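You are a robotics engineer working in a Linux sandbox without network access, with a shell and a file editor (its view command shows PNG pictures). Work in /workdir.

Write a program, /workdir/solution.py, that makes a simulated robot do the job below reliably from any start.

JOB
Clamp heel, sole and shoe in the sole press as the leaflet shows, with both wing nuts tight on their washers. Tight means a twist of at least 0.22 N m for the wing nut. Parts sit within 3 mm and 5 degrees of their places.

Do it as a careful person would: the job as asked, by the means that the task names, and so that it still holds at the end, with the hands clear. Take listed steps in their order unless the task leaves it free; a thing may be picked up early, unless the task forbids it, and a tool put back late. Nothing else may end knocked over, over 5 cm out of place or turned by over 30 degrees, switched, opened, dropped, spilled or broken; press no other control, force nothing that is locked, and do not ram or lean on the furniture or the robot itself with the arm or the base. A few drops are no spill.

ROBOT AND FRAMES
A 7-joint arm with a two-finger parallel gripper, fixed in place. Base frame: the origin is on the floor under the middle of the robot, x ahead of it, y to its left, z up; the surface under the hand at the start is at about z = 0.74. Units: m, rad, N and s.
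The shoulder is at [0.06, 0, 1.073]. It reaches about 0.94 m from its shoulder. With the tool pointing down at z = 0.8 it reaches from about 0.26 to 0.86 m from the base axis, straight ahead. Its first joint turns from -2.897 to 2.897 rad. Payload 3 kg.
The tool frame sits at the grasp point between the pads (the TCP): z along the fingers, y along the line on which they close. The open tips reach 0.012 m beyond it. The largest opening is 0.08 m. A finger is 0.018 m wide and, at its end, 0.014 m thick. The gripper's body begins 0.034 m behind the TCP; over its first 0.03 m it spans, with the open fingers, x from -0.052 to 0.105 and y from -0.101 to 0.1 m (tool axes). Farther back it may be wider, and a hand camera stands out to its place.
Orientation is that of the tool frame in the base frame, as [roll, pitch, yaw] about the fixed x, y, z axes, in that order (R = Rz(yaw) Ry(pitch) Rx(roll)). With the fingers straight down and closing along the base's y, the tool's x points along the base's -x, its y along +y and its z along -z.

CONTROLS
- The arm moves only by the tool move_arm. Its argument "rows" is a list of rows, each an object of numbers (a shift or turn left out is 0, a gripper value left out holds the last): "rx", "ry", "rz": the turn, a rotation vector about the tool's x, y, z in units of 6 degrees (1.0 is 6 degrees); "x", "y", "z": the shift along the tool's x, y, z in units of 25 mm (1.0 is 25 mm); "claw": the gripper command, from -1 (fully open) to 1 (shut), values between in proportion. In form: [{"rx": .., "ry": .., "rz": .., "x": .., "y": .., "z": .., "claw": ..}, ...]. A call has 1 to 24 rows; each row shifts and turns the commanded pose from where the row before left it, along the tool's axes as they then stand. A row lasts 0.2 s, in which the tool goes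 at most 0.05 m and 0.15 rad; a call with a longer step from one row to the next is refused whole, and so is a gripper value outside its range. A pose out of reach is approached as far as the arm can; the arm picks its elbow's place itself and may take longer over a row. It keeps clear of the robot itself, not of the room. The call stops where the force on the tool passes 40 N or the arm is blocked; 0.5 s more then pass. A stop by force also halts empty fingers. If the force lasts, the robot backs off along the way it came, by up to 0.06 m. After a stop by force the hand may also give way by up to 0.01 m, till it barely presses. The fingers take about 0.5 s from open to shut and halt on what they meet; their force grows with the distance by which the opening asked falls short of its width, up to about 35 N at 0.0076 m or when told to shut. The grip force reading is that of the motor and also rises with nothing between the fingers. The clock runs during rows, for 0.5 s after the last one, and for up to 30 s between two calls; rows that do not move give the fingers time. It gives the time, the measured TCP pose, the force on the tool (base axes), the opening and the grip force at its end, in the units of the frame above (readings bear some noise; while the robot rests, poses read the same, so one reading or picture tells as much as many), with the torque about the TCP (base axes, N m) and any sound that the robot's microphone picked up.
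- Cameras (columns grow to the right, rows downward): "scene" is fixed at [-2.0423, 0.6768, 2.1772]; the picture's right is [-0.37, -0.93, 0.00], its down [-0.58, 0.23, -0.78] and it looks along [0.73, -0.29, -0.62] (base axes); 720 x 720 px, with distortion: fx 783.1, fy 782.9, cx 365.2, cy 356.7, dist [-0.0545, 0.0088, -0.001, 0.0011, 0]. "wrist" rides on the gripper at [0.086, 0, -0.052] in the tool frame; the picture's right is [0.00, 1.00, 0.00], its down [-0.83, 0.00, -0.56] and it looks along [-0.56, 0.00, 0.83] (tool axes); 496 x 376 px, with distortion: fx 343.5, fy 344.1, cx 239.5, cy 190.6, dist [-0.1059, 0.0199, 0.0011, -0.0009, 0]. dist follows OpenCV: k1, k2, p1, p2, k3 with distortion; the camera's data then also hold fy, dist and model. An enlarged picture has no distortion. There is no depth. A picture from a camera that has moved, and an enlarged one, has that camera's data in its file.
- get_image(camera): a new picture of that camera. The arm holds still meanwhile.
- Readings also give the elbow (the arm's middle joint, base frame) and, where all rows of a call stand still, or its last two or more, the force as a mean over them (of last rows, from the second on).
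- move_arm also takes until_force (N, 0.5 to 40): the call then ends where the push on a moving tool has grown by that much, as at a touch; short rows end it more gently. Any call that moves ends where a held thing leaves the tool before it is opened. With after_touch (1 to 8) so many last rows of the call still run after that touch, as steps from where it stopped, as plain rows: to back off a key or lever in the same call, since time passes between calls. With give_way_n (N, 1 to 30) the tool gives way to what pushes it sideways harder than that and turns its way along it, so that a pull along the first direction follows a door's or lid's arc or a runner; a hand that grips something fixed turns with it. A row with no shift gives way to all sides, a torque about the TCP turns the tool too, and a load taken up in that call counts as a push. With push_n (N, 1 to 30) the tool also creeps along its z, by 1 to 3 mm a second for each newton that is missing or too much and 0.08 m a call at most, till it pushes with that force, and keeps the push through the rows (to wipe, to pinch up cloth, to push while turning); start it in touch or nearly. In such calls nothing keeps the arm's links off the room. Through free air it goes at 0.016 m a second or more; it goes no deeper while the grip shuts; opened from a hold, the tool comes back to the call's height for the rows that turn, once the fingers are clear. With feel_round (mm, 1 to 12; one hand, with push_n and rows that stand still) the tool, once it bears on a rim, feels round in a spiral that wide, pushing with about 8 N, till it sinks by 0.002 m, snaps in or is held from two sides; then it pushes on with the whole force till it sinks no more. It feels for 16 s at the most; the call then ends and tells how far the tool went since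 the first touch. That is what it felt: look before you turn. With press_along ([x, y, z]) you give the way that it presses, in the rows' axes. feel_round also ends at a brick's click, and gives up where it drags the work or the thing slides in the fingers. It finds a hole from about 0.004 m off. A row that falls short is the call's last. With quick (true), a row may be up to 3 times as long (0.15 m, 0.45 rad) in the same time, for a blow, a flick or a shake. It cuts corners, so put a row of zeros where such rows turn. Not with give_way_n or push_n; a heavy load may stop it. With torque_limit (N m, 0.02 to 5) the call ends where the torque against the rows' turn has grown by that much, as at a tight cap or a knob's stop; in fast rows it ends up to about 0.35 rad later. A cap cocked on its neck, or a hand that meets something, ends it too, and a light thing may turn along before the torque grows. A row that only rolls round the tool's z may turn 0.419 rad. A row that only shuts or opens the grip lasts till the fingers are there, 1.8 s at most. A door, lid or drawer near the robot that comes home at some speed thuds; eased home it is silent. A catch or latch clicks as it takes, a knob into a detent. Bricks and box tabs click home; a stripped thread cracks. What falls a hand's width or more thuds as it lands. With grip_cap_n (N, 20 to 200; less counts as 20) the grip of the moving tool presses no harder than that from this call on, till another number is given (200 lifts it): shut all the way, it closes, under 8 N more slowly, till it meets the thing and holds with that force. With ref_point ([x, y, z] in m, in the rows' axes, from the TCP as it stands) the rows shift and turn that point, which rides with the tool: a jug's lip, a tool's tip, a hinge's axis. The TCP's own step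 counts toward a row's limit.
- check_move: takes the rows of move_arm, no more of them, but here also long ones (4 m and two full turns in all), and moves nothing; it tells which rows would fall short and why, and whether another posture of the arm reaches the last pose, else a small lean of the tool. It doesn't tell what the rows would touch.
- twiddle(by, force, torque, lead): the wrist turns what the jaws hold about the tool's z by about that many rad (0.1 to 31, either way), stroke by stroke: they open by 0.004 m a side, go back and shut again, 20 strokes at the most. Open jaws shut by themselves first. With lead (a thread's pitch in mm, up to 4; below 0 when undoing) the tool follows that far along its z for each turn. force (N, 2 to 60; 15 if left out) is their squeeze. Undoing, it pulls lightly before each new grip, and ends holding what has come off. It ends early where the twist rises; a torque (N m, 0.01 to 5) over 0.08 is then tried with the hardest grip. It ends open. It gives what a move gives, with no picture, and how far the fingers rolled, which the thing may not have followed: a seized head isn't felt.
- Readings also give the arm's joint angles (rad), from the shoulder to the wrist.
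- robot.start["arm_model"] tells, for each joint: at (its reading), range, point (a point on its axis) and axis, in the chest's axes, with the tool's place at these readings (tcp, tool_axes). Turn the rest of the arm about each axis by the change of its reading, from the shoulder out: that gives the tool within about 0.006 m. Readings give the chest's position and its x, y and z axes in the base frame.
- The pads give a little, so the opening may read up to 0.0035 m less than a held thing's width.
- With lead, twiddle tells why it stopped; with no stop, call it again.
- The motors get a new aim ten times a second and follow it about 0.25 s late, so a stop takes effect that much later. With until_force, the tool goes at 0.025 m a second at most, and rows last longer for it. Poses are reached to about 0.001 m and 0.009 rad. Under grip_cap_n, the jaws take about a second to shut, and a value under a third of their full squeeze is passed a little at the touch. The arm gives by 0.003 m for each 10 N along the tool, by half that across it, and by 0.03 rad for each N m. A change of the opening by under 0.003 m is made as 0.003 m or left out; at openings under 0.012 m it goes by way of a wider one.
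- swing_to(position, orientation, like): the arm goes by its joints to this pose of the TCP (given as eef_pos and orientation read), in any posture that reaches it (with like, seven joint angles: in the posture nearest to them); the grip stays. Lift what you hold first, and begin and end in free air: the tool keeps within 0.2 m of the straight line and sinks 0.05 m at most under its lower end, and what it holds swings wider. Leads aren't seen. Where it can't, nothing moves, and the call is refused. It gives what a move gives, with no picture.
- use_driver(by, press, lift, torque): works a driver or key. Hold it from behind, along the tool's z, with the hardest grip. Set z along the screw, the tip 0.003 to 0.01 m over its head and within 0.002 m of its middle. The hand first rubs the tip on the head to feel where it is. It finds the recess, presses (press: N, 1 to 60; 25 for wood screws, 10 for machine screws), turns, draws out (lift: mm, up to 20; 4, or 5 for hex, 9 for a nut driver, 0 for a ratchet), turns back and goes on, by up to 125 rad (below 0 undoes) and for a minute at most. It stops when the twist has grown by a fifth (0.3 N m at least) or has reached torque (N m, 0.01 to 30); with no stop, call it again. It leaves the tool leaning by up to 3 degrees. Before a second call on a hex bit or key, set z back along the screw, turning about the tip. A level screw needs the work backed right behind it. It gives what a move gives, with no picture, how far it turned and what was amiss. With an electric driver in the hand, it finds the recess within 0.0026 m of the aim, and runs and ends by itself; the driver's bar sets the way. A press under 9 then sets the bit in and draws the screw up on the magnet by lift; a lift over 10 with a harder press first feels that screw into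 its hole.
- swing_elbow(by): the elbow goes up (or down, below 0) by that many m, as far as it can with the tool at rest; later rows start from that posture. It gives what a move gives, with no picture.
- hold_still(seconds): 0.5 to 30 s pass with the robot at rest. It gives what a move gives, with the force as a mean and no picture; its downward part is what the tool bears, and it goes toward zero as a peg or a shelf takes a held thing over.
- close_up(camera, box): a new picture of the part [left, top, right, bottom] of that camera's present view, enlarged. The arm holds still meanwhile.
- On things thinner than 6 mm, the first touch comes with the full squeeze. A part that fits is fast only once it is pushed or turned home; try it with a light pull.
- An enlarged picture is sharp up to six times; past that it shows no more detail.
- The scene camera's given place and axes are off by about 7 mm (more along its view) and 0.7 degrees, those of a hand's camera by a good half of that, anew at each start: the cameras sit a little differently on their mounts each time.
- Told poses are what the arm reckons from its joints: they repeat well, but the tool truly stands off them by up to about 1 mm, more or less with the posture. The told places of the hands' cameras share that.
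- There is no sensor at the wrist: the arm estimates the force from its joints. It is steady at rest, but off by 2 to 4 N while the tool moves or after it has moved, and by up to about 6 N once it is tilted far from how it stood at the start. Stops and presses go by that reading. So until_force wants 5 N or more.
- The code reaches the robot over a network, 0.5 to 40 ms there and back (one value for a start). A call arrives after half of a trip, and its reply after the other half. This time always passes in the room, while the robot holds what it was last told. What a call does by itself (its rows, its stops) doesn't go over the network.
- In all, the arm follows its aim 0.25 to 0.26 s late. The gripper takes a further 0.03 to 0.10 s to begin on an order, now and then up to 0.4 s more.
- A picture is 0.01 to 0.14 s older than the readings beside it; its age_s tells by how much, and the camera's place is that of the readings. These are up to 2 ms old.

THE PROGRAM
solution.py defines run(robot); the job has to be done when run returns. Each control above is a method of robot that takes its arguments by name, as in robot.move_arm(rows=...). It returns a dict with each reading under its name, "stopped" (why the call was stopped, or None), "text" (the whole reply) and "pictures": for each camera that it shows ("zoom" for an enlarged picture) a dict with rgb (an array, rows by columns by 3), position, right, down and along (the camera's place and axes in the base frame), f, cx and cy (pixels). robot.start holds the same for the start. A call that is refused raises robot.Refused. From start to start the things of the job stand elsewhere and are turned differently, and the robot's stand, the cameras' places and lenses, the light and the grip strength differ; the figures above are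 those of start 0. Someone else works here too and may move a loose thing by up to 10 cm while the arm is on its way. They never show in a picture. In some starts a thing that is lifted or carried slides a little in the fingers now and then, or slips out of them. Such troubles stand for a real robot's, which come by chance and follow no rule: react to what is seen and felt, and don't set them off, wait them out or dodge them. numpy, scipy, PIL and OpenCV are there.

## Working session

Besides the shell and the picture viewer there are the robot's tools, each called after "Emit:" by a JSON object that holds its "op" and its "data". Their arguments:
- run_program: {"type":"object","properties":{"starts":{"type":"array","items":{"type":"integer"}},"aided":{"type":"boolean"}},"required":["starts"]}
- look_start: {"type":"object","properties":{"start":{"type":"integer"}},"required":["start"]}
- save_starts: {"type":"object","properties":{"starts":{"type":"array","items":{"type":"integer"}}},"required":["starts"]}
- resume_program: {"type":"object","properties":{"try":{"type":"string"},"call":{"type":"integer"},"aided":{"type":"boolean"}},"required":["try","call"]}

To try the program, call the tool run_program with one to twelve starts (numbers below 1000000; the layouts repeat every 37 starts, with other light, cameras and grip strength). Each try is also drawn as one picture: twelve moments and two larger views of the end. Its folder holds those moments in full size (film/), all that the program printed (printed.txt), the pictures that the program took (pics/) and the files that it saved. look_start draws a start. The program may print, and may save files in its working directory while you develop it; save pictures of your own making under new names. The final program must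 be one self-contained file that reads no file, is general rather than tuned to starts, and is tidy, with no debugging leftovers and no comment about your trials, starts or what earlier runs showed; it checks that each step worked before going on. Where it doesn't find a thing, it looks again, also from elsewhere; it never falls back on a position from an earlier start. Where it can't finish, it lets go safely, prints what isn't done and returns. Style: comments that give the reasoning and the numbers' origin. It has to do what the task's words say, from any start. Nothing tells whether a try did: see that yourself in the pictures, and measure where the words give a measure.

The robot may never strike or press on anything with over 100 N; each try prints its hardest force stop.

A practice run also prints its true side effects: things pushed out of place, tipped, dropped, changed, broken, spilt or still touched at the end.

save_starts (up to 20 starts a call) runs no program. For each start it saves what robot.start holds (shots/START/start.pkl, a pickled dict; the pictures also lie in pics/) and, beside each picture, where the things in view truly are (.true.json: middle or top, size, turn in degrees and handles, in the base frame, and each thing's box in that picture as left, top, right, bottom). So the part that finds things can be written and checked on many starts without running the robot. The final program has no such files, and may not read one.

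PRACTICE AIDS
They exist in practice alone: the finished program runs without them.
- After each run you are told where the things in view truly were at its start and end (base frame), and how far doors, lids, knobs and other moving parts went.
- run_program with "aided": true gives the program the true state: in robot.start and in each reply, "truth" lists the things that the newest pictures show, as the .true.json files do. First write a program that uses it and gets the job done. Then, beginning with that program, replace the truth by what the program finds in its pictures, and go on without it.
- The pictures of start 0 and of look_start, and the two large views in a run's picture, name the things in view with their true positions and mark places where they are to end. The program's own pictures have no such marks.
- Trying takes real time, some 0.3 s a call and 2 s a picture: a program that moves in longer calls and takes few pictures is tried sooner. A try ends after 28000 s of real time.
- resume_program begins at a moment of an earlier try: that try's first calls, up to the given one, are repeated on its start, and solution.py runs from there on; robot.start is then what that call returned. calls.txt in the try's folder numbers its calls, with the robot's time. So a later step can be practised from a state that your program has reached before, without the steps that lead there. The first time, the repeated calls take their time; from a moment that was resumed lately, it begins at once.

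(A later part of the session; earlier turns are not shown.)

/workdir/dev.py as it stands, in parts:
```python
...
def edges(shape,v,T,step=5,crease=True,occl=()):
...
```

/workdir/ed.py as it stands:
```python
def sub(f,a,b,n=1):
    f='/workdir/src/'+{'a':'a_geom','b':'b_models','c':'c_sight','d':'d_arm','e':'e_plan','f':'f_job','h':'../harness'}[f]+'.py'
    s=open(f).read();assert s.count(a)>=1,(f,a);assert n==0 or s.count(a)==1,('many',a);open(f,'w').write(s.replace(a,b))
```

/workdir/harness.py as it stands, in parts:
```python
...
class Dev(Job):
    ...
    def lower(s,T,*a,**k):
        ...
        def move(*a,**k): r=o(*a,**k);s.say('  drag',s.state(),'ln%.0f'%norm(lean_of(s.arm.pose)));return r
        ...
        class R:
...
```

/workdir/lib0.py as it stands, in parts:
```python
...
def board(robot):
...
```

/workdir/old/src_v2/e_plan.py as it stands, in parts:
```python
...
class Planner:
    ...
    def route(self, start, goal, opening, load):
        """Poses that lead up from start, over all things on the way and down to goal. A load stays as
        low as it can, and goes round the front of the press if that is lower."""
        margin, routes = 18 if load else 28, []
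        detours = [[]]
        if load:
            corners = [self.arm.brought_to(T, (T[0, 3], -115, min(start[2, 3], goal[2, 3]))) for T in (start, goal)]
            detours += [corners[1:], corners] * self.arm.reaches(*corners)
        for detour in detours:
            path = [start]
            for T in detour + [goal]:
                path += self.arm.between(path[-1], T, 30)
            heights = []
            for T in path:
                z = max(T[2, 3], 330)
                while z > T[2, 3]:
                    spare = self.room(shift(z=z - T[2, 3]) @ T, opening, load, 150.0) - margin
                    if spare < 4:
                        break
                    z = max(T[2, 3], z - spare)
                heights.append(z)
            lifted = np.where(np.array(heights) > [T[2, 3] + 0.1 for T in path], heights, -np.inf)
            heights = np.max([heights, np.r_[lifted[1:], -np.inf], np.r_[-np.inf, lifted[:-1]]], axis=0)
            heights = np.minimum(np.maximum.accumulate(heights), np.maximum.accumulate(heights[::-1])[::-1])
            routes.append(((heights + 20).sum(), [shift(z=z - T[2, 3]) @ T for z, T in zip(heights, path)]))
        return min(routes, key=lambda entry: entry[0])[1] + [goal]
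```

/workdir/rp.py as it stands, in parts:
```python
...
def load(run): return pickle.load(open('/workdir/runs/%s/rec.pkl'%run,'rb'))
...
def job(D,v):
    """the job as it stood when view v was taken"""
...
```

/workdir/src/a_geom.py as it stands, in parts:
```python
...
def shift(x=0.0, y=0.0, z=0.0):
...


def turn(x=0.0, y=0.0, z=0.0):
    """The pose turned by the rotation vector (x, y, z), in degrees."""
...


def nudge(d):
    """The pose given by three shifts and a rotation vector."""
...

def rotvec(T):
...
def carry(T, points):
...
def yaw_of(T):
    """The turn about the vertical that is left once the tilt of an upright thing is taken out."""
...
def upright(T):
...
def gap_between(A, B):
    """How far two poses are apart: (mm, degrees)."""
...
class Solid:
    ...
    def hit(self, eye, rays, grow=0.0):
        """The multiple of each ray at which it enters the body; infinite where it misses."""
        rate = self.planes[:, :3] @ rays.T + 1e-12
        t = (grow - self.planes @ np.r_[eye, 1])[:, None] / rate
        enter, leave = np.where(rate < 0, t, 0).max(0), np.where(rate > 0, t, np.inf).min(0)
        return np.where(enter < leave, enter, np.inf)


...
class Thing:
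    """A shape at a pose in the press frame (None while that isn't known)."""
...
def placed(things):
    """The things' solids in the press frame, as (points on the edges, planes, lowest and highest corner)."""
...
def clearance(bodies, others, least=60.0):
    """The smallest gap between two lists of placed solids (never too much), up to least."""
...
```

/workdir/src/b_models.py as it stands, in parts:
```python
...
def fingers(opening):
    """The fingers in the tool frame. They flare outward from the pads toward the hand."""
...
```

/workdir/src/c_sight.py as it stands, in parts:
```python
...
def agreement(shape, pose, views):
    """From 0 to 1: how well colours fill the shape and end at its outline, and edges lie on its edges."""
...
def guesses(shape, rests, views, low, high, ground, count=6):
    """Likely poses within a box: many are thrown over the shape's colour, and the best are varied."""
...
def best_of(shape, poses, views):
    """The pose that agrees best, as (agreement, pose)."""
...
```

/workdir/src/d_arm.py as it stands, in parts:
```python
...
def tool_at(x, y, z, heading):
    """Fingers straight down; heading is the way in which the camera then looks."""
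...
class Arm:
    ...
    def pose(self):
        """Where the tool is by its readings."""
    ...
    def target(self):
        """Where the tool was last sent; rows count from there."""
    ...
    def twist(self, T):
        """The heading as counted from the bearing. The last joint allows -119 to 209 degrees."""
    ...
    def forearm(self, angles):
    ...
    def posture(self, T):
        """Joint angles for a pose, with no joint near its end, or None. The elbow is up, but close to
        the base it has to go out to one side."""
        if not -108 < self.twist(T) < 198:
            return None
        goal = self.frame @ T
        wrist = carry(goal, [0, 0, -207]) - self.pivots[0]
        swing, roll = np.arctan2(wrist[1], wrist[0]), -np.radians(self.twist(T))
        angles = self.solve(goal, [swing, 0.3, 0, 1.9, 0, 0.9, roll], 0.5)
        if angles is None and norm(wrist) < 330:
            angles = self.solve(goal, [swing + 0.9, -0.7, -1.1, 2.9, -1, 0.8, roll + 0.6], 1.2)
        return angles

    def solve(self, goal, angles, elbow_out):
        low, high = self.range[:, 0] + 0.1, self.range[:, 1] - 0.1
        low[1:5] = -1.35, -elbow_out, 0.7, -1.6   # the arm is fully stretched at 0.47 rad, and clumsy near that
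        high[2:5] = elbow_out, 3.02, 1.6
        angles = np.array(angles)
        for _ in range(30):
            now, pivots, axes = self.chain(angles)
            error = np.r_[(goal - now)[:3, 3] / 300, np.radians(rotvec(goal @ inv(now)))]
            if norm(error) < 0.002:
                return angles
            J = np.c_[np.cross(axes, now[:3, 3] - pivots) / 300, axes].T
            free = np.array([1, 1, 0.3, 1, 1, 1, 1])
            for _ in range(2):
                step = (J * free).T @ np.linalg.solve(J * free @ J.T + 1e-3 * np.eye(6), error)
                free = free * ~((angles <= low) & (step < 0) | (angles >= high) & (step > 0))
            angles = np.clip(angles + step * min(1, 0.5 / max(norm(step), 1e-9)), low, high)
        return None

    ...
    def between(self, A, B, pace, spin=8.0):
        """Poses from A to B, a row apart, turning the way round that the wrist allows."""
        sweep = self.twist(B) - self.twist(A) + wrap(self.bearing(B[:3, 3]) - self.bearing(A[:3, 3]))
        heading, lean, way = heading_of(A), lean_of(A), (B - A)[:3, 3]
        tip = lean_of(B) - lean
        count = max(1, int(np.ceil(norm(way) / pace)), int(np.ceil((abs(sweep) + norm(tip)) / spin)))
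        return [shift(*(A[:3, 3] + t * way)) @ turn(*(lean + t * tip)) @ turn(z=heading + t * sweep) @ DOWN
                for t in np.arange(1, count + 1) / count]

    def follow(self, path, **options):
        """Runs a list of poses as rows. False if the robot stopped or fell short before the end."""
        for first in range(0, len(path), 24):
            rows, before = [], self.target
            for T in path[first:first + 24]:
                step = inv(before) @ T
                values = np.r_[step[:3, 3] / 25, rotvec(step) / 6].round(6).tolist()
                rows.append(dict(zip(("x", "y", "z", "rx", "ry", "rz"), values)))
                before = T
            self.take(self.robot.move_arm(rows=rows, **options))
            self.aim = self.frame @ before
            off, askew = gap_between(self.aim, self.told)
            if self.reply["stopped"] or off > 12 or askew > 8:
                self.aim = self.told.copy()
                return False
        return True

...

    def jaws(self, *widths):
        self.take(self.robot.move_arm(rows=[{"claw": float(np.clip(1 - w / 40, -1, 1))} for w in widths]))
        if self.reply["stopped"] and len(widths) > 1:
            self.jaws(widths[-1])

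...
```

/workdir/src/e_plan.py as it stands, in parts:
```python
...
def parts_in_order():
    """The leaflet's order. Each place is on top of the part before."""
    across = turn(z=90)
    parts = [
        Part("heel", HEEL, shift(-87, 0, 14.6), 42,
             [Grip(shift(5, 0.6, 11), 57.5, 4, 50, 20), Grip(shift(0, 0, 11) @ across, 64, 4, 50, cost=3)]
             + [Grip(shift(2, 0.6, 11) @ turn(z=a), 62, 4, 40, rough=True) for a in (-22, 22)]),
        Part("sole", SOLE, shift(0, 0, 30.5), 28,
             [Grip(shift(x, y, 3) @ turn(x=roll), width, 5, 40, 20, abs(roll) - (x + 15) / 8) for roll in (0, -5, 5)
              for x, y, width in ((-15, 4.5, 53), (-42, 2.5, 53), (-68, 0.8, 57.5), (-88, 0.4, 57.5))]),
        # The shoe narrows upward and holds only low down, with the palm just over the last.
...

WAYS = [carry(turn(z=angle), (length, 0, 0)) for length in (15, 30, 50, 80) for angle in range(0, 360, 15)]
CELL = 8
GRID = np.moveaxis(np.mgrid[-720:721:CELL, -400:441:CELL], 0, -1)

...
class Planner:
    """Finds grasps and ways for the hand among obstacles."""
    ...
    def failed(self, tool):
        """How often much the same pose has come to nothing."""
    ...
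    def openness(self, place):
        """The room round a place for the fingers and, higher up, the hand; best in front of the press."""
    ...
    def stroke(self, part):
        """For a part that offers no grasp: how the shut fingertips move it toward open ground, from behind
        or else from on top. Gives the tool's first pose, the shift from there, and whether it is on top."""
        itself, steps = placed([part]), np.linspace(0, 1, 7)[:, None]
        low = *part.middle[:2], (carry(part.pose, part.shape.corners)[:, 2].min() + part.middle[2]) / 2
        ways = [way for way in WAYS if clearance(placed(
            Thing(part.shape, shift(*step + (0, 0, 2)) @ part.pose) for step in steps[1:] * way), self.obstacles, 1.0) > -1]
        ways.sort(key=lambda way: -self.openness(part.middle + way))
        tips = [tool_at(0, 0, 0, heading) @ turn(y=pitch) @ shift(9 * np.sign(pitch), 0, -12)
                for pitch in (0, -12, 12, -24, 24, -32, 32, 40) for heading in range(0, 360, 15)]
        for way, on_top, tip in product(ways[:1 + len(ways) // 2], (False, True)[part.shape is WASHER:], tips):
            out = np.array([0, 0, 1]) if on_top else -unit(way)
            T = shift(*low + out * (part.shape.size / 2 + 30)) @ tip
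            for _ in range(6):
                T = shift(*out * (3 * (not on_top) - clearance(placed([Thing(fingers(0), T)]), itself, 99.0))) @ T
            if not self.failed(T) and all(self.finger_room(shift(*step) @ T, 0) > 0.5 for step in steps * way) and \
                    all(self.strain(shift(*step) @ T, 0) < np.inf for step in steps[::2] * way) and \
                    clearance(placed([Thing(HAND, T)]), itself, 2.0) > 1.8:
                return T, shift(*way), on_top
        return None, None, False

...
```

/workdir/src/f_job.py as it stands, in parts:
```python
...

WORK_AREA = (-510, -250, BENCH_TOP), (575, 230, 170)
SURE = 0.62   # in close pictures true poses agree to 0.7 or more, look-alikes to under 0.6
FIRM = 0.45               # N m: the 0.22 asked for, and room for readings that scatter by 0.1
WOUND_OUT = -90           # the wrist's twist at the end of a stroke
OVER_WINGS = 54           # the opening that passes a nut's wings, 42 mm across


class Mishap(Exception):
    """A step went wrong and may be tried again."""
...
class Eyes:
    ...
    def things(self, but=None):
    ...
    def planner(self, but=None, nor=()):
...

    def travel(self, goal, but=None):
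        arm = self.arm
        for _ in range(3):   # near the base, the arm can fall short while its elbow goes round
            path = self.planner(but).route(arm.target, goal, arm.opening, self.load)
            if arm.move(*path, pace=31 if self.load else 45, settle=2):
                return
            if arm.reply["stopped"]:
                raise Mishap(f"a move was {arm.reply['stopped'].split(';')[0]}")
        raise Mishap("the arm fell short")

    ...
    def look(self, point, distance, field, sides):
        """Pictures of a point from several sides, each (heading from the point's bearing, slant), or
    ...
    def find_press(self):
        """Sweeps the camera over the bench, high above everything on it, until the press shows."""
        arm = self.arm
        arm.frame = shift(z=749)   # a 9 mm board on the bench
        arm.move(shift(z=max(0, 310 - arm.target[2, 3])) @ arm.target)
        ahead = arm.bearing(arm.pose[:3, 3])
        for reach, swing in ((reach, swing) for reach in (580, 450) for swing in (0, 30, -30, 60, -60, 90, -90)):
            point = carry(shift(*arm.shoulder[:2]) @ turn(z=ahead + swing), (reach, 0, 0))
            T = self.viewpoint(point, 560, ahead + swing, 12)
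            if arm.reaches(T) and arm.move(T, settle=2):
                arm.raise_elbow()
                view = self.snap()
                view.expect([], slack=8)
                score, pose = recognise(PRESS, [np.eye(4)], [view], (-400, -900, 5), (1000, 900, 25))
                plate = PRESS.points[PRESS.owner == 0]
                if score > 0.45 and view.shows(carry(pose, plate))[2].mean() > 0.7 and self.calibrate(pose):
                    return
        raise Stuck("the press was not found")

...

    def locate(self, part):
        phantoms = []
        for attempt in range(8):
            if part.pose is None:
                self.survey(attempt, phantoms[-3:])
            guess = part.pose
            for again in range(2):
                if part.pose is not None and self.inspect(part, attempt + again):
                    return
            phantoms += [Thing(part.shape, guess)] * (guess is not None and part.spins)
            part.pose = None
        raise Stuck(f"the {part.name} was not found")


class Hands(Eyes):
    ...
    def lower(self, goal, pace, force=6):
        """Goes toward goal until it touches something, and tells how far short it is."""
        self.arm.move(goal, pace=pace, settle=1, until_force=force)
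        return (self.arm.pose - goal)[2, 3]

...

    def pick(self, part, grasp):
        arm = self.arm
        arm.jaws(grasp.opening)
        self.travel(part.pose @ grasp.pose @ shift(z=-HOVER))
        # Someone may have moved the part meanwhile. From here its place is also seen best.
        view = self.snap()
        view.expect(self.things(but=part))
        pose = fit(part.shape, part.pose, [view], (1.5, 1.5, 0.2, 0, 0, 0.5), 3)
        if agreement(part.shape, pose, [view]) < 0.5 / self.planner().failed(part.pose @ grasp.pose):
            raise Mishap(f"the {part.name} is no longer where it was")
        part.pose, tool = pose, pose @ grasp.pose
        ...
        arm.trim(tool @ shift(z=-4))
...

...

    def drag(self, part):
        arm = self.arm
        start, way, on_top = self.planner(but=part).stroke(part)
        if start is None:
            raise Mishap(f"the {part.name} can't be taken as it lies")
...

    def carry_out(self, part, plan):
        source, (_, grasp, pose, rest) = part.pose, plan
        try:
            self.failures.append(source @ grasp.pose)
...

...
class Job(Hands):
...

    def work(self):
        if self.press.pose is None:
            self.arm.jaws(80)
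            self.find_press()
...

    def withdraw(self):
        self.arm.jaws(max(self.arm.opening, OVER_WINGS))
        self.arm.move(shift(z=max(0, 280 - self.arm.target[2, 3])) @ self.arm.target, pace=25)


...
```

```bash
cd /workdir && cat > solution.py <<'E'
import sys; sys.path.insert(0,"/workdir")
from harness import *
def run(robot):
    A=Arm(robot);A.frame=shift(z=749);rng=np.random.default_rng(0);R={}
    for k in range(20):
        b=rng.uniform(-20,50);r=rng.uniform(450,750);T=tool_at(*carry(turn(z=b),(r,0,0))[:2],330,b+rng.uniform(-60,170))
        for gain in (0,0.5,1):
            A.move(shift(40,0,55)@T);A.move(shift(z=55)@T,settle=2)
            A.move(T,pace=5,settle=1,until_force=8);E=[(A.pose-T)[:3,3]]
            for _ in range(3):
                off,askew=gap_between(A.pose,T)
                if gain and (off>0.25 or askew>0.1):
                    A.aim=A.told.copy();e=inv(A.pose)@T;G=A.pose@nudge(np.r_[e[:3,3],rotvec(e)]*gain);A.follow([G,G])
                E.append((A.pose-T)[:3,3])
            if gain: A.aim=A.told.copy()
            A.move(shift(z=-12)@T,pace=1.5,settle=1,until_force=6);E.append((A.pose-shift(z=-12)@T)[:3,3])
            R.setdefault(gain,[]).append(E)
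    for g,E in R.items(): E=np.array(E);print(g,'rms xy',np.sqrt((E[...,:2]**2).sum(-1).mean(0)).round(2).tolist(),'max',norm(E[...,:2],axis=-1).max(0).round(2).tolist())
    pickle.dump(R,open('R.pkl','wb'))
E
```

```text
(no output)
```

Emit:
{"op": "run_program", "data": {"starts": [48,41], "aided": true}}

```text
start 48: the program ran to its end; ended at 617 s after 361 calls; force stops 0; side effects: none; picture: runs/036_start48/film.png
truly, at the start (base frame, m): heel block middle [0.572, 0.26, 0.763], turned -108.0 degrees; leather sole middle [0.054, 0.628, 0.76], turned 45.0 degrees; small patent shoe middle [0.136, 0.546, 0.784], turned 45.0 degrees; press bar middle [0.261, 0.297, 0.765], turned 139.0 degrees; press washer middle [0.606, 0.175, 0.758], turned -45.0 degrees; press washer middle [0.564, 0.132, 0.758], turned -45.0 degrees; wing nut middle [0.571, 0.011, 0.753], turned -59.0 degrees; wing nut middle [0.539, 0.178, 0.76], turned -55.0 degrees
truly, at the end (base frame, m): heel block middle [0.572, 0.26, 0.763], turned -108.0 degrees; leather sole middle [0.054, 0.628, 0.76], turned 45.0 degrees; small patent shoe middle [0.136, 0.546, 0.784], turned 45.0 degrees; press bar middle [0.261, 0.297, 0.765], turned 139.0 degrees; press washer middle [0.606, 0.175, 0.758], turned -45.0 degrees; press washer middle [0.564, 0.132, 0.758], turned -45.0 degrees; wing nut middle [0.571, 0.011, 0.753], turned -59.0 degrees; wing nut middle [0.539, 0.178, 0.76], turned -55.0 degrees; sole press middle [0.355, 0.412, 0.821], turned -45.0 degrees; press board middle [0.313, 0.369, 0.772], turned -45.0 degrees; sole press leaflet middle [0.529, 0.628, 0.873], turned -45.0 degrees
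0 rms xy [0.52, 0.52, 0.52, 0.52, 0.62] max [0.92, 0.92, 0.92, 0.92, 1.2]
0.5 rms xy [0.51, 0.47, 0.5, 0.52, 0.63] max [0.87, 0.94, 1.03, 1.06, 1.18]
1 rms xy [0.47, 0.54, 0.54, 0.43, 0.52] max [0.74, 0.88, 0.91, 0.82, 1.2]

start 41: the program ran to its end; ended at 606 s after 360 calls; force stops 0; side effects: none; picture: runs/036_start41/film.png
truly, at the start (base frame, m): heel block middle [0.722, 0.206, 0.761], turned -58.0 degrees; leather sole middle [0.195, 0.557, 0.76], turned 45.0 degrees; small patent shoe middle [0.277, 0.476, 0.784], turned 45.0 degrees; press bar middle [0.376, 0.19, 0.765], turned 10.0 degrees; press washer middle [0.747, 0.104, 0.758], turned -45.0 degrees; press washer middle [0.705, 0.062, 0.758], turned -45.0 degrees; wing nut middle [0.802, 0.036, 0.753], turned 84.0 degrees; wing nut middle [0.586, -0.043, 0.76], turned 59.0 degrees
truly, at the end (base frame, m): heel block middle [0.722, 0.206, 0.761], turned -58.0 degrees; leather sole middle [0.195, 0.557, 0.76], turned 45.0 degrees; small patent shoe middle [0.277, 0.476, 0.784], turned 45.0 degrees; press bar middle [0.376, 0.19, 0.765], turned 10.0 degrees; press washer middle [0.747, 0.104, 0.758], turned -45.0 degrees; press washer middle [0.705, 0.062, 0.758], turned -45.0 degrees; wing nut middle [0.802, 0.036, 0.753], turned 84.0 degrees; wing nut middle [0.586, -0.043, 0.76], turned 59.0 degrees; sole press middle [0.496, 0.341, 0.821], turned -45.0 degrees; press board middle [0.454, 0.299, 0.772], turned -45.0 degrees; sole press leaflet middle [0.666, 0.511, 0.873], turned -45.0 degrees
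0 rms xy [0.69, 0.69, 0.69, 0.69, 0.61] max [1.14, 1.14, 1.14, 1.14, 1.07]
0.5 rms xy [0.48, 0.45, 0.4, 0.48, 0.44] max [0.87, 0.78, 0.68, 0.94, 0.82]
1 rms xy [0.56, 0.44, 0.53, 0.61, 0.51] max [1.23, 0.84, 0.77, 1.11, 1.02]
```

```bash
cd /workdir && python - <<'E'
from ed import sub
sub('f','''        if self.lower(shift(z=-2 * grasp.by_touch) @ tool, 0.8) > 2 * grasp.by_touch + 2.5:
            raise Mishap(f"the fingers met something at the {part.name}")
        if arm.reply["stopped"]:
            arm.move(shift(z=0.4) @ arm.target)
''','''        short = self.lower(shift(z=-2 * grasp.by_touch) @ tool, 0.8)
        if short > 2 * grasp.by_touch + 2.5:
            raise Mishap(f"the fingers met something at the {part.name}")
        self.ease(short)
''')
sub('f','''    def lift(self, part):''','''    def ease(self, short):
        """Takes the push off a hand that touches, since fingertips that open or shut under load catch on the wood."""
        stopped = self.arm.reply["stopped"]
        if stopped or short > 0.6:
            self.arm.move(shift(z=0.4 if stopped else short) @ self.arm.target)

    def lift(self, part):''')
sub('f','''            raise Mishap(f"the {part.name} did not go down")
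''','''            raise Mishap(f"the {part.name} did not go down")
        if not fitting:
            self.ease(short + beyond)
''')
sub('f','''            self.lower(shift(z=BENCH_TOP - arm.target[2, 3]) @ arm.target, 2)
''','''            self.ease(self.lower(shift(z=BENCH_TOP - arm.target[2, 3]) @ arm.target, 2))
''')
sub('f','short = self.lower(shift(z=-beyond) @ tool, 1.5 if part.spins else 2.5) - beyond','short = self.lower(shift(z=-beyond) @ tool, 2.5 if fitting and not part.spins else 1.5) - beyond')
E
grep -n "upright" src/*.py harness.py | grep -v '"""\|#' | cut -c1-120; cat build.py; cat d7.py | head -40
```

```text
src/a_geom.py:63:def upright(T):
import re,glob
head='''"""Clamps heel, sole and shoe in the sole press and tightens both wing nuts.

The hand camera finds each thing by fitting its shape to pictures from several sides. A planner picks
a grasp and a way that clear all known things. Each part is lowered by feel and looked at again before
the next one is taken. Lengths are in mm and angles in degrees, unless a comment says otherwise."""

'''
parts=[re.sub(r'^from [a-f]_\w+ import \*\n','',open(f).read(),flags=re.M).strip('\n') for f in sorted(glob.glob('/workdir/src/[a-f]_*.py'))]
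open('/workdir/solution.py','w').write(head+'\n\n\n'.join(parts)+'\n')
from rp import *
from t5 import desc
import os
def scene(r):
    D=load(r);I=[i for i,l in enumerate(D['L']) if l['tag']=='survey'][:4];J=job(D,I[-1]+1)
    for p in J.parts:
        if p.pose is not None and tilt_of(p.pose)<6:
            p.pose=upright(p.pose);p.pose[2,3]=min((-9,0,8,56),key=lambda z:abs(z-p.pose[2,3]))
    return J
if __name__=='__main__':
  ims=[]
  for r in sys.argv[1:]:
    J=scene(r);print(r)
    R=J.planner().relief(0.1);im=cv2.resize(cv2.cvtColor(np.clip(R.T*1.6+40,0,255).astype(np.uint8),cv2.COLOR_GRAY2BGR),None,fx=6,fy=6,interpolation=0)
    px=lambda T:tuple(((T[:2,3]-GRID[0,0])/CELL*6+3).astype(int).tolist())
    for p,up in [(J.parts[3],1)]+[(p,0) for p in J.parts]:
        for k in range(3):
            if p.pose is None or up and tilt_of(p.pose)<30: break
            pl=J.planner(p);plan=pl.plan(p);d=plan.rest is None
            if not plan.grasp: print('  NOPLAN',p.name,six(p.pose));break
            g,T=plan[1:3];a=shift(z=20)@p.pose@g.pose;b=shift(z=(p.drop_in if d else 12)+8)@T@g.pose
            t=time.time();ld=Thing(p.shape,inv(g.pose));path=pl.route(a,b,g.width,ld);t=time.time()-t
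            fine=[a]
            for X in path: fine+=J.arm.between(fine[-1],X,31)
            print('  ',p.name[:6],'direct' if d else 'detour t%.0f'%tilt_of(T),desc(J,a),desc(J,b),'%.2fs'%t,'rows',len(fine),'room %.0f'%min(pl.room(X,g.width,ld) for X in fine[2:-2]),'unreach',sum(not J.arm.reaches(X) for X in fine),[int(carry(X@ld.pose,p.shape.corners)[:,2].min()) for X in fine[::3]])
            for A,B in zip(fine,fine[1:]): z=carry(B@ld.pose,p.shape.corners)[:,2].min();cv2.line(im,px(A),px(B),(0,int(np.clip(400-3*z,0,255)),int(np.clip(3*z-60,0,255))),2)
            p.pose=T if d else plan.rest
            if d: break
        if not up: p.pose=p.goal
    ims.append(np.ascontiguousarray(im[::-1]))
  mont(ims,2,0.7)
```

```bash
cd /workdir && python - <<'E'
from ed import sub
sub('f','shift(z=0.4 if stopped else short)','shift(z=0.4 if stopped else min(short, 2))')
sub('a','''def upright(T):
    return shift(*T[:3, 3]) @ turn(z=yaw_of(T))


''','')
sub('h','VERB=[]\n','VERB=[]\ndef upright(T): return shift(*T[:3, 3]) @ turn(z=yaw_of(T))\n')
E
python build.py && python - <<'E'
import ast,re,collections
s=open('/workdir/solution.py').read();t=ast.parse(s)
used=collections.Counter([n.id for n in ast.walk(t) if isinstance(n,ast.Name) and isinstance(n.ctx,ast.Load)]+[n.attr for n in ast.walk(t) if isinstance(n,ast.Attribute) and isinstance(n.ctx,ast.Load)])
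defs=[n.name for n in ast.walk(t) if isinstance(n,(ast.FunctionDef,ast.ClassDef))]+[n.id for n in ast.walk(t) if isinstance(n,ast.Name) and isinstance(n.ctx,ast.Store)]+[n.attr for n in ast.walk(t) if isinstance(n,ast.Attribute) and isinstance(n.ctx,ast.Store)]+[a.asname or a.name for n in ast.walk(t) if isinstance(n,(ast.Import,ast.ImportFrom)) for a in n.names]
print('unused',{d for d in defs if not used[d]})
for f in ast.walk(t):
    if isinstance(f,ast.FunctionDef):
        L={n.id for n in ast.walk(f) if isinstance(n,ast.Name) and isinstance(n.ctx,ast.Load)}
        u=[a.arg for a in f.args.args if a.arg not in L]+[n.id for n in ast.walk(f) if isinstance(n,ast.Name) and isinstance(n.ctx,ast.Store) and n.id not in L and n.id!='_']
        if u: print(f.name,u)
L=s.splitlines();print(len(L),collections.Counter(len(l)//10*10 for l in L if len(l)>110))
for i,l in enumerate(L):
    if len(l)>120: print(i+1,l)
E
```

```text
unused {'_', 'run'}
1855 Counter({110: 51, 120: 28, 130: 3})
288             [shift(z=9) @ T @ shift(z=-9) for T in [turn(x=a) for a in (45, -45, 90, -90, 180)] + [turn(y=180), turn(z=180)]])
367         smooth[(self.rgb.min(2) > 200) & (np.ptp(self.rgb, axis=2) < 22)] = 250 * gain[0]   # glaring white has no cast left
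620     for reach, steps in ((70, [(x, y) for x in (-70, 0, 70) for y in (-50, 50)]), (16, [(x, 0) for x in range(-140, 141, 20)])):
632         likely += [pose for rest in rests[1:] for view in views for pose in guesses(shape, [rest], [view], low, high, ground, 2)]
898              + [Grip(shift(x, 2, high / 2) @ turn(x=90), high, 5, 180, cost=x / 5) for x, high in ((24, 46.5), (45, 40))]
953         return clearance(placed(things + ([Thing(load.shape, tool @ load.pose)] if load else [])), self.obstacles, least)
958         return np.nan if angles is None else clearance(placed([Thing(FOREARM, self.arm.forearm(angles))]), self.obstacles, 30.0)
971         way_out = [tool @ shift(z=-HOVER / 3), tool @ shift(z=-HOVER * 2 / 3)] + [shift(z=z) @ hover for z in (0, 30, 60, 90)]
1058         places = carry(self.board, [(x, y, BENCH_TOP * (abs(x) > 420)) for x in range(-470, 491, 20) for y in range(-170, 71, 20)
1083                 tipped = shift(*edge - away * min(5, tilt / 5)) @ turn(*(tilt * np.cross([0, 0, 1], away))) @ shift(*-edge)
1137             Thing(part.shape, shift(*step + (0, 0, 2)) @ part.pose) for step in steps[1:] * way), self.obstacles, 1.0) > -1]
1182         places = np.array([hub @ turn(z=bearing) for bearing in bearings])[:, None] @ np.array([shift(r) for r in reaches])
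1195             links.append(((risk.flat[a] + risk.flat[b]) * (16 * norm(step) + abs(heights.flat[a] - heights.flat[b])), a, b))
1197         first, last = (number[i, abs(bearings - ends[0, i]).argmin(), abs(reaches - ends[1, i]).argmin()] for i in (0, -1))
1257         return Planner(self.arm, [thing for thing in self.things(but) if thing not in nor], self.board.pose, self.failures)
1276             middle = flat * (1 + k1 * (flat @ flat) + k2 * (flat @ flat) ** 2) * self.lens["f"] + [self.lens["cx"], self.lens["cy"]]
1279         picture = self.robot.close_up(camera="wrist", box=np.r_[middle - half, middle + half].tolist())["pictures"]["zoom"]
1285         return shift(*point) @ turn(z=heading) @ turn(y=-slant) @ DOWN @ turn(z=90) @ shift(z=-distance) @ inv(self.mount)
1332         for x, field, heading, slant in ((0, 400, -70, 20), (-110, 260, 0, 5), (110, 260, 0, 40), (0, 400, 70, 20), (0, 400, 170, -25)):
1413             score, pose = best_of(thing.shape, [fit(thing.shape, thing.pose, views, SLIDING, reach) for reach in (4, 12)], views)
1432         score, pushed = best_of(PRESS, [fit(PRESS, shift(x), views, (8, 8, 0.15, 0, 0, 1), 5) for x in (-6, 0, 6)], views)
1445         views = self.look(middle, 250 + 0.42 * size, 1.25 * size + 60, sides[::1 if self.arm.twist(self.arm.pose) < 10 else -1])
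1461             for start, spread, reach in [(flat, STANDING, 2)] + [(part.goal, SLIDING, 4)] * bool(near and not part.spins):
1468         if abs(height) < 1.5 and abs(clearance(placed([Thing(part.shape, shift(z=-height) @ part.pose)]), board)) < 0.05:
1623                 room = placed(Thing(shape, part.pose @ grasp.pose @ shift(z=z)) for shape in (HAND, fingers(80)) for z in (0, -HOVER))
1703                 part.fitted, part.pose = False, None   # other things may have been moved as well, so all are sought anew
1855     print("Not done:", ", ".join([f"fitting the {part.name}" for part in job.parts if not part.fitted] + ["tightening"]))
```

```bash
cd /workdir && python - <<'E'
from ed import sub
sub('b','''            [shift(z=9) @ T @ shift(z=-9) for T in [turn(x=a) for a in (45, -45, 90, -90, 180)] + [turn(y=180), turn(z=180)]])''',
'''            [shift(z=9) @ T @ shift(z=-9)
             for T in [turn(x=a) for a in (45, -45, 90, -90, 180)] + [turn(y=180), turn(z=180)]])''')
sub('c','''        smooth[(self.rgb.min(2) > 200) & (np.ptp(self.rgb, axis=2) < 22)] = 250 * gain[0]   # glaring white has no cast left
''','''        glare = (self.rgb.min(2) > 200) & (np.ptp(self.rgb, axis=2) < 22)
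        smooth[glare] = 250 * gain[0]   # glaring white has no cast left
''')
sub('c','''    for reach, steps in ((70, [(x, y) for x in (-70, 0, 70) for y in (-50, 50)]), (16, [(x, 0) for x in range(-140, 141, 20)])):
''','''    # The long edges settle the turn and the place across them; then the ends are sought along them.
    for reach, steps in ((70, product((-70, 0, 70), (-50, 50))), (16, product(range(-140, 141, 20), (0,)))):
''')
sub('c','''        likely += [pose for rest in rests[1:] for view in views for pose in guesses(shape, [rest], [view], low, high, ground, 2)]
''','''        for rest, view in product(rests[1:], views):
            likely += guesses(shape, [rest], [view], low, high, ground, 2)
''')
sub('e','''             + [Grip(shift(x, 2, high / 2) @ turn(x=90), high, 5, 180, cost=x / 5) for x, high in ((24, 46.5), (45, 40))]
''','''             + [Grip(shift(x, 2, height / 2) @ turn(x=90), height, 5, 180, cost=x / 5)
                for x, height in ((24, 46.5), (45, 40))]
''')
sub('e','''        return clearance(placed(things + ([Thing(load.shape, tool @ load.pose)] if load else [])), self.obstacles, least)
''','''        if load:
            things.append(Thing(load.shape, tool @ load.pose))
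        return clearance(placed(things), self.obstacles, least)
''')
sub('e','''        return np.nan if angles is None else clearance(placed([Thing(FOREARM, self.arm.forearm(angles))]), self.obstacles, 30.0)
''','''        if angles is None:
            return np.nan
        return clearance(placed([Thing(FOREARM, self.arm.forearm(angles))]), self.obstacles, 30.0)
''')
sub('e','''        way_out = [tool @ shift(z=-HOVER / 3), tool @ shift(z=-HOVER * 2 / 3)] + [shift(z=z) @ hover for z in (0, 30, 60, 90)]
''','''        way_out = [tool @ shift(z=-HOVER * k / 3) for k in (1, 2)] + [shift(z=z) @ hover for z in (0, 30, 60, 90)]
''')
sub('e','''        places = carry(self.board, [(x, y, BENCH_TOP * (abs(x) > 420)) for x in range(-470, 491, 20) for y in range(-170, 71, 20)
                                    if not 400 < abs(x) < 460])
''','''        grid = product(range(-470, 491, 20), range(-170, 71, 20))   # the board ends at x = -420 and 420
        places = carry(self.board, [(x, y, BENCH_TOP * (abs(x) > 420)) for x, y in grid if not 400 < abs(x) < 460])
''')
sub('e','''                tipped = shift(*edge - away * min(5, tilt / 5)) @ turn(*(tilt * np.cross([0, 0, 1], away))) @ shift(*-edge)
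''','''                slide = away * min(5, tilt / 5)
                tipped = shift(*edge - slide) @ turn(*(tilt * np.cross([0, 0, 1], away))) @ shift(*-edge)
''')
sub('e','''        ways = [way for way in WAYS if clearance(placed(
            Thing(part.shape, shift(*step + (0, 0, 2)) @ part.pose) for step in steps[1:] * way), self.obstacles, 1.0) > -1]
        ways.sort(key=lambda way: -self.openness(part.middle + way))
''','''
        def is_free(way):
            swept = placed(Thing(part.shape, shift(*step + (0, 0, 2)) @ part.pose) for step in steps[1:] * way)
            return clearance(swept, self.obstacles, 1.0) > -1

        ways = sorted(filter(is_free, WAYS), key=lambda way: -self.openness(part.middle + way))
''')
sub('e','''        places = np.array([hub @ turn(z=bearing) for bearing in bearings])[:, None] @ np.array([shift(r) for r in reaches])
        poses = places @ np.array(turns)[:, None, None]
''','''        spokes = np.array([hub @ turn(z=bearing) for bearing in bearings])
        poses = spokes[:, None] @ np.array([shift(reach) for reach in reaches]) @ np.array(turns)[:, None, None]
''')
sub('e','''            links.append(((risk.flat[a] + risk.flat[b]) * (16 * norm(step) + abs(heights.flat[a] - heights.flat[b])), a, b))
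''','''            length = 16 * norm(step) + abs(heights.flat[a] - heights.flat[b])
            links.append(((risk.flat[a] + risk.flat[b]) * length, a, b))
''')
sub('e','''        first, last = (number[i, abs(bearings - ends[0, i]).argmin(), abs(reaches - ends[1, i]).argmin()] for i in (0, -1))
''','''        first, last = (number[i, abs(bearings - ends[0, i]).argmin(), abs(reaches - ends[1, i]).argmin()]
                       for i in (0, -1))
''')
sub('f','''        return Planner(self.arm, [thing for thing in self.things(but) if thing not in nor], self.board.pose, self.failures)
''','''        obstacles = [thing for thing in self.things(but) if thing not in nor]
        return Planner(self.arm, obstacles, self.board.pose, self.failures)
''')
sub('f','''            middle = flat * (1 + k1 * (flat @ flat) + k2 * (flat @ flat) ** 2) * self.lens["f"] + [self.lens["cx"], self.lens["cy"]]
''','''            distorted = flat * (1 + k1 * (flat @ flat) + k2 * (flat @ flat) ** 2)
            middle = distorted * self.lens["f"] + [self.lens["cx"], self.lens["cy"]]
''')
sub('f','''        picture = self.robot.close_up(camera="wrist", box=np.r_[middle - half, middle + half].tolist())["pictures"]["zoom"]
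''','''        reply = self.robot.close_up(camera="wrist", box=np.r_[middle - half, middle + half].tolist())
        picture = reply["pictures"]["zoom"]
''')
sub('f','''        return shift(*point) @ turn(z=heading) @ turn(y=-slant) @ DOWN @ turn(z=90) @ shift(z=-distance) @ inv(self.mount)
''','''        camera = shift(*point) @ turn(z=heading) @ turn(y=-slant) @ DOWN @ turn(z=90) @ shift(z=-distance)
        return camera @ inv(self.mount)
''')
sub('f','''        for x, field, heading, slant in ((0, 400, -70, 20), (-110, 260, 0, 5), (110, 260, 0, 40), (0, 400, 70, 20), (0, 400, 170, -25)):
''','''        for x, field, heading, slant in ((0, 400, -70, 20), (-110, 260, 0, 5), (110, 260, 0, 40),
                                         (0, 400, 70, 20), (0, 400, 170, -25)):
''')
sub('f','''            score, pose = best_of(thing.shape, [fit(thing.shape, thing.pose, views, SLIDING, reach) for reach in (4, 12)], views)
''','''            poses = [fit(thing.shape, thing.pose, views, SLIDING, reach) for reach in (4, 12)]
            score, pose = best_of(thing.shape, poses, views)
''')
sub('f','''        score, pushed = best_of(PRESS, [fit(PRESS, shift(x), views, (8, 8, 0.15, 0, 0, 1), 5) for x in (-6, 0, 6)], views)
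''','''        poses = [fit(PRESS, shift(x), views, (8, 8, 0.15, 0, 0, 1), 5) for x in (-6, 0, 6)]
        score, pushed = best_of(PRESS, poses, views)
''')
sub('f','''        views = self.look(middle, 250 + 0.42 * size, 1.25 * size + 60, sides[::1 if self.arm.twist(self.arm.pose) < 10 else -1])
''','''        if self.arm.twist(self.arm.pose) >= 10:   # the side nearest to the wrist's present turn comes first
            sides.reverse()
        views = self.look(middle, 250 + 0.42 * size, 1.25 * size + 60, sides)
''')
sub('f','''            for start, spread, reach in [(flat, STANDING, 2)] + [(part.goal, SLIDING, 4)] * bool(near and not part.spins):
''','''            seated = [(part.goal, SLIDING, 4)] if near and not part.spins else []
            for start, spread, reach in [(flat, STANDING, 2)] + seated:
''')
sub('f','''        if abs(height) < 1.5 and abs(clearance(placed([Thing(part.shape, shift(z=-height) @ part.pose)]), board)) < 0.05:
''','''        lowered = Thing(part.shape, shift(z=-height) @ part.pose)
        if abs(height) < 1.5 and abs(clearance(placed([lowered]), board)) < 0.05:
''')
sub('f','''                room = placed(Thing(shape, part.pose @ grasp.pose @ shift(z=z)) for shape in (HAND, fingers(80)) for z in (0, -HOVER))
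''','''                tool = part.pose @ grasp.pose
                room = placed(Thing(shape, tool @ shift(z=z)) for shape in (HAND, fingers(80)) for z in (0, -HOVER))
''')
sub('f','''                part.fitted, part.pose = False, None   # other things may have been moved as well, so all are sought anew
''','''                # Other things may have been moved as well. Without a pose for this one, all are sought anew.
                part.fitted, part.pose = False, None
''')
sub('f','''    print("Not done:", ", ".join([f"fitting the {part.name}" for part in job.parts if not part.fitted] + ["tightening"]))''',
'''    left = [f"fitting the {part.name}" for part in job.parts if not part.fitted] + ["tightening the wing nuts"]
    print(f"Not done: {', '.join(left)}.")''')

# reasons and origins of numbers
sub('f','''WORK_AREA = (-510, -250, BENCH_TOP), (575, 230, 170)
SURE = 0.62   # in close pictures true poses agree to 0.7 or more, look-alikes to under 0.6
FIRM = 0.45               # N m: the 0.22 asked for, and room for readings that scatter by 0.1
WOUND_OUT = -90           # the wrist's twist at the end of a stroke
OVER_WINGS = 54           # the opening that passes a nut's wings, 42 mm across
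''','''WORK_AREA = (-510, -250, BENCH_TOP), (575, 230, 170)   # the free bench, up to just over the studs
SURE = 0.62       # in close pictures right poses agree to 0.7 or more, look-alikes to under 0.6
FIRM = 0.45       # N m: the 0.22 asked for, and room for readings that scatter by 0.1
WOUND_OUT = -90   # the wrist's twist at the end of a stroke, well short of the joint's end
OVER_WINGS = 54   # the opening that passes a nut's wings, 42 mm across
''')
sub('f','''        arm.frame = shift(z=749)   # a 9 mm board on the bench
''','''        arm.frame = shift(z=740 - BENCH_TOP)   # the bench's given height, and the board on it
''')
sub('f','''    def travel(self, goal, but=None):
        arm = self.arm
''','''    def travel(self, goal, but=None):
        """Moves the hand to a pose, clear of all known things but one. With a load it goes more slowly."""
        arm = self.arm
''')
sub('f','''    def locate(self, part):
        phantoms = []
''','''    def locate(self, part):
        """Finds a part for sure. Wide and close looks take turns, each time from other sides."""
        phantoms = []
''')
sub('f','''        """Goes toward goal until it touches something, and tells how far short it is."""
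''','''        """Goes toward goal until it touches something, and tells how far short it is. The force reading
        is off by up to 4 N in a move, so a touch has to be more than that."""
''')
sub('f','''    def pick(self, part, grasp):
        arm = self.arm
''','''    def pick(self, part, grasp):
        """Takes a part and lifts it free of what is round it."""
        arm = self.arm
''')
sub('f','''        if agreement(part.shape, pose, [view]) < 0.5 / self.planner().failed(part.pose @ grasp.pose):
''','''        # The hand's own shadow can spoil the agreement, so each repeat of the same grasp asks for less.
        if agreement(part.shape, pose, [view]) < 0.5 / self.planner().failed(part.pose @ grasp.pose):
''')
sub('f','''    def drag(self, part):
        arm = self.arm
''','''    def drag(self, part):
        """Slides a part into the open with the shut fingertips."""
        arm = self.arm
''')
sub('f','''    def carry_out(self, part, plan):
''','''    def carry_out(self, part, plan):
        """Picks, carries and lets go. A grasp counts as failed until the part is up."""
''')
sub('f','''    def work(self):
''','''    def work(self):
        """Does whatever is left of the job."""
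''')
sub('f','''    def withdraw(self):
''','''    def withdraw(self):
        """Leaves the hand open and a hand's breadth over the wing nuts."""
''')
sub('d','''                values = np.r_[step[:3, 3] / 25, rotvec(step) / 6].round(6).tolist()
''','''                values = np.r_[step[:3, 3] / 25, rotvec(step) / 6].round(6).tolist()   # in move_arm's units
''')
sub('d','''    def solve(self, goal, angles, elbow_out):
''','''    def solve(self, goal, angles, elbow_out):
        """Inverse kinematics by damped least squares, from the given angles (rad)."""
''')
sub('d','''        wrist = carry(goal, [0, 0, -207]) - self.pivots[0]
''','''        wrist = carry(goal, [0, 0, -207]) - self.pivots[0]   # by the arm's model, that far behind the TCP
''')
sub('d','''        """Poses from A to B, a row apart, turning the way round that the wrist allows."""
''','''        """Poses from A to B, a row apart, turning the way round that the wrist allows. A row may be
        50 mm and 8.6 degrees at most."""
''')
sub('d','''    def jaws(self, *widths):
''','''    def jaws(self, *widths):
        """Goes through the openings, a row each."""
''')
sub('e','''WAYS = [carry(turn(z=angle), (length, 0, 0)) for length in (15, 30, 50, 80) for angle in range(0, 360, 15)]
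CELL = 8
''','''# ---------------------------------------------------------------- planning
# Costs only rank the choices. They grow as the hand leans, as room runs out and as contacts near the pads' edges.

WAYS = [carry(turn(z=angle), (length, 0, 0)) for length in (15, 30, 50, 80) for angle in range(0, 360, 15)]
CELL = 8   # of the height map, which covers the whole bench
''')
sub('e','''    """The leaflet's order. Each place is on top of the part before."""
''','''    """The leaflet's order. Each place is on top of the part before; the grips follow from the shapes."""
''')
sub('c','''        """The multiple''','''        """The multiple''',0) if 0 else None
E
python build.py && awk 'length>120' solution.py; python -c "import solution" && export OMP_NUM_THREADS=1 OPENBLAS_NUM_THREADS=1 && python d7.py 034_start47 034_start49 2>&1 | cut -c1-110; grep -n -i "trial\|start [0-9]\|debug\|pickle\|open(\|truth\|earlier run" solution.py
```

```text
034_start47
   bar detour t40 (-19,-155,38 tw60 ln0) (5,-173,94 tw-88 ln50) 0.18s rows 36 room 16 unreach 0 [18, 71, 67, 6
   heel direct (230,30,42 tw108 ln11) (-82,1,80 tw83 ln0) 0.08s rows 25 room 14 unreach 0 [20, 106, 106, 108, 
   sole direct (-370,-76,37 tw145 ln5) (-15,5,75 tw89 ln5) 0.11s rows 31 room 16 unreach 0 [28, 50, 75, 84, 90
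   shoe direct (-255,-96,58 tw153 ln0) (-35,2,104 tw87 ln0) 0.11s rows 28 room 16 unreach 0 [19, 19, 29, 29, 7
   bar direct (5,-170,88 tw92 ln0) (5,0,172 tw91 ln0) 0.03s rows 16 room 16 unreach 0 [27, 27, 75, 112, 112, 1
   washer direct (345,-49,37 tw29 ln0) (-150,-0,169 tw-30 ln0) 0.08s rows 41 room 16 unreach 0 [28, 28, 28, 74
   washer direct (345,10,37 tw32 ln0) (150,0,169 tw-30 ln0) 0.04s rows 22 room 16 unreach 0 [28, 28, 28, 28, 8
   wing n detour t0 (237,-219,40 tw-3 ln2) (210,-170,44 tw118 ln11) 0.10s rows 25 room 16 unreach 0 [10, 16, 1
   wing n direct (230,-170,35 tw120 ln0) (-150,0,175 tw160 ln0) 0.12s rows 36 room 13 unreach 0 [20, 20, 44, 6
   wing n direct (412,-90,35 tw-19 ln0) (150,-0,175 tw160 ln0) 0.09s rows 37 room 13 unreach 0 [20, 20, 20, 21
034_start49
   heel detour t0 (260,10,43 tw112 ln0) (250,-90,35 tw85 ln0) 0.03s rows 9 room 16 unreach 0 [28, 24, 21]
   heel direct (252,-85,35 tw175 ln0) (-82,1,80 tw78 ln0) 0.08s rows 30 room 16 unreach 0 [20, 81, 103, 103, 1
   sole direct (-370,-75,37 tw140 ln5) (-15,5,75 tw85 ln5) 0.14s rows 41 room 16 unreach 0 [28, 40, 65, 84, 85
   shoe direct (-255,-96,58 tw148 ln0) (-35,2,104 tw83 ln0) 0.14s rows 29 room 16 unreach 0 [19, 19, 34, 118, 
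   bar direct (6,-129,67 tw86 ln12) (5,0,172 tw87 ln0) 0.04s rows 13 room 16 unreach 0 [17, 68, 93, 112, 110]
   washer direct (346,-50,37 tw55 ln8) (-150,0,169 tw-30 ln0) 0.14s rows 43 room 16 unreach 0 [26, 27, 27, 27,
   washer direct (345,11,37 tw37 ln0) (150,0,169 tw0 ln0) 0.04s rows 19 room 16 unreach 0 [28, 37, 67, 118, 15
   wing n detour t99 (308,129,25 tw50 ln22) (251,-77,37 tw83 ln22) 0.08s rows 19 room 14 unreach 0 [8, 54, 22,
   wing n detour t18 (245,-71,34 tw40 ln9) (94,1,175 tw104 ln72) 0.12s rows 37 room 8 unreach 0 [20, 45, 43, 4
   wing n direct (90,0,168 tw21 ln0) (-150,0,175 tw160 ln0) 0.07s rows 46 room 13 unreach 0 [152, 152, 152, 15
   wing n direct (249,-218,35 tw12 ln0) (150,0,175 tw160 ln0) 0.12s rows 39 room 13 unreach 0 [20, 20, 20, 20,
```

```bash
cd /workdir && rm -rf old/src_v6 && cp -r src old/src_v6 && cp solution.py old/solution_v6.py
```

```text
(no output)
```

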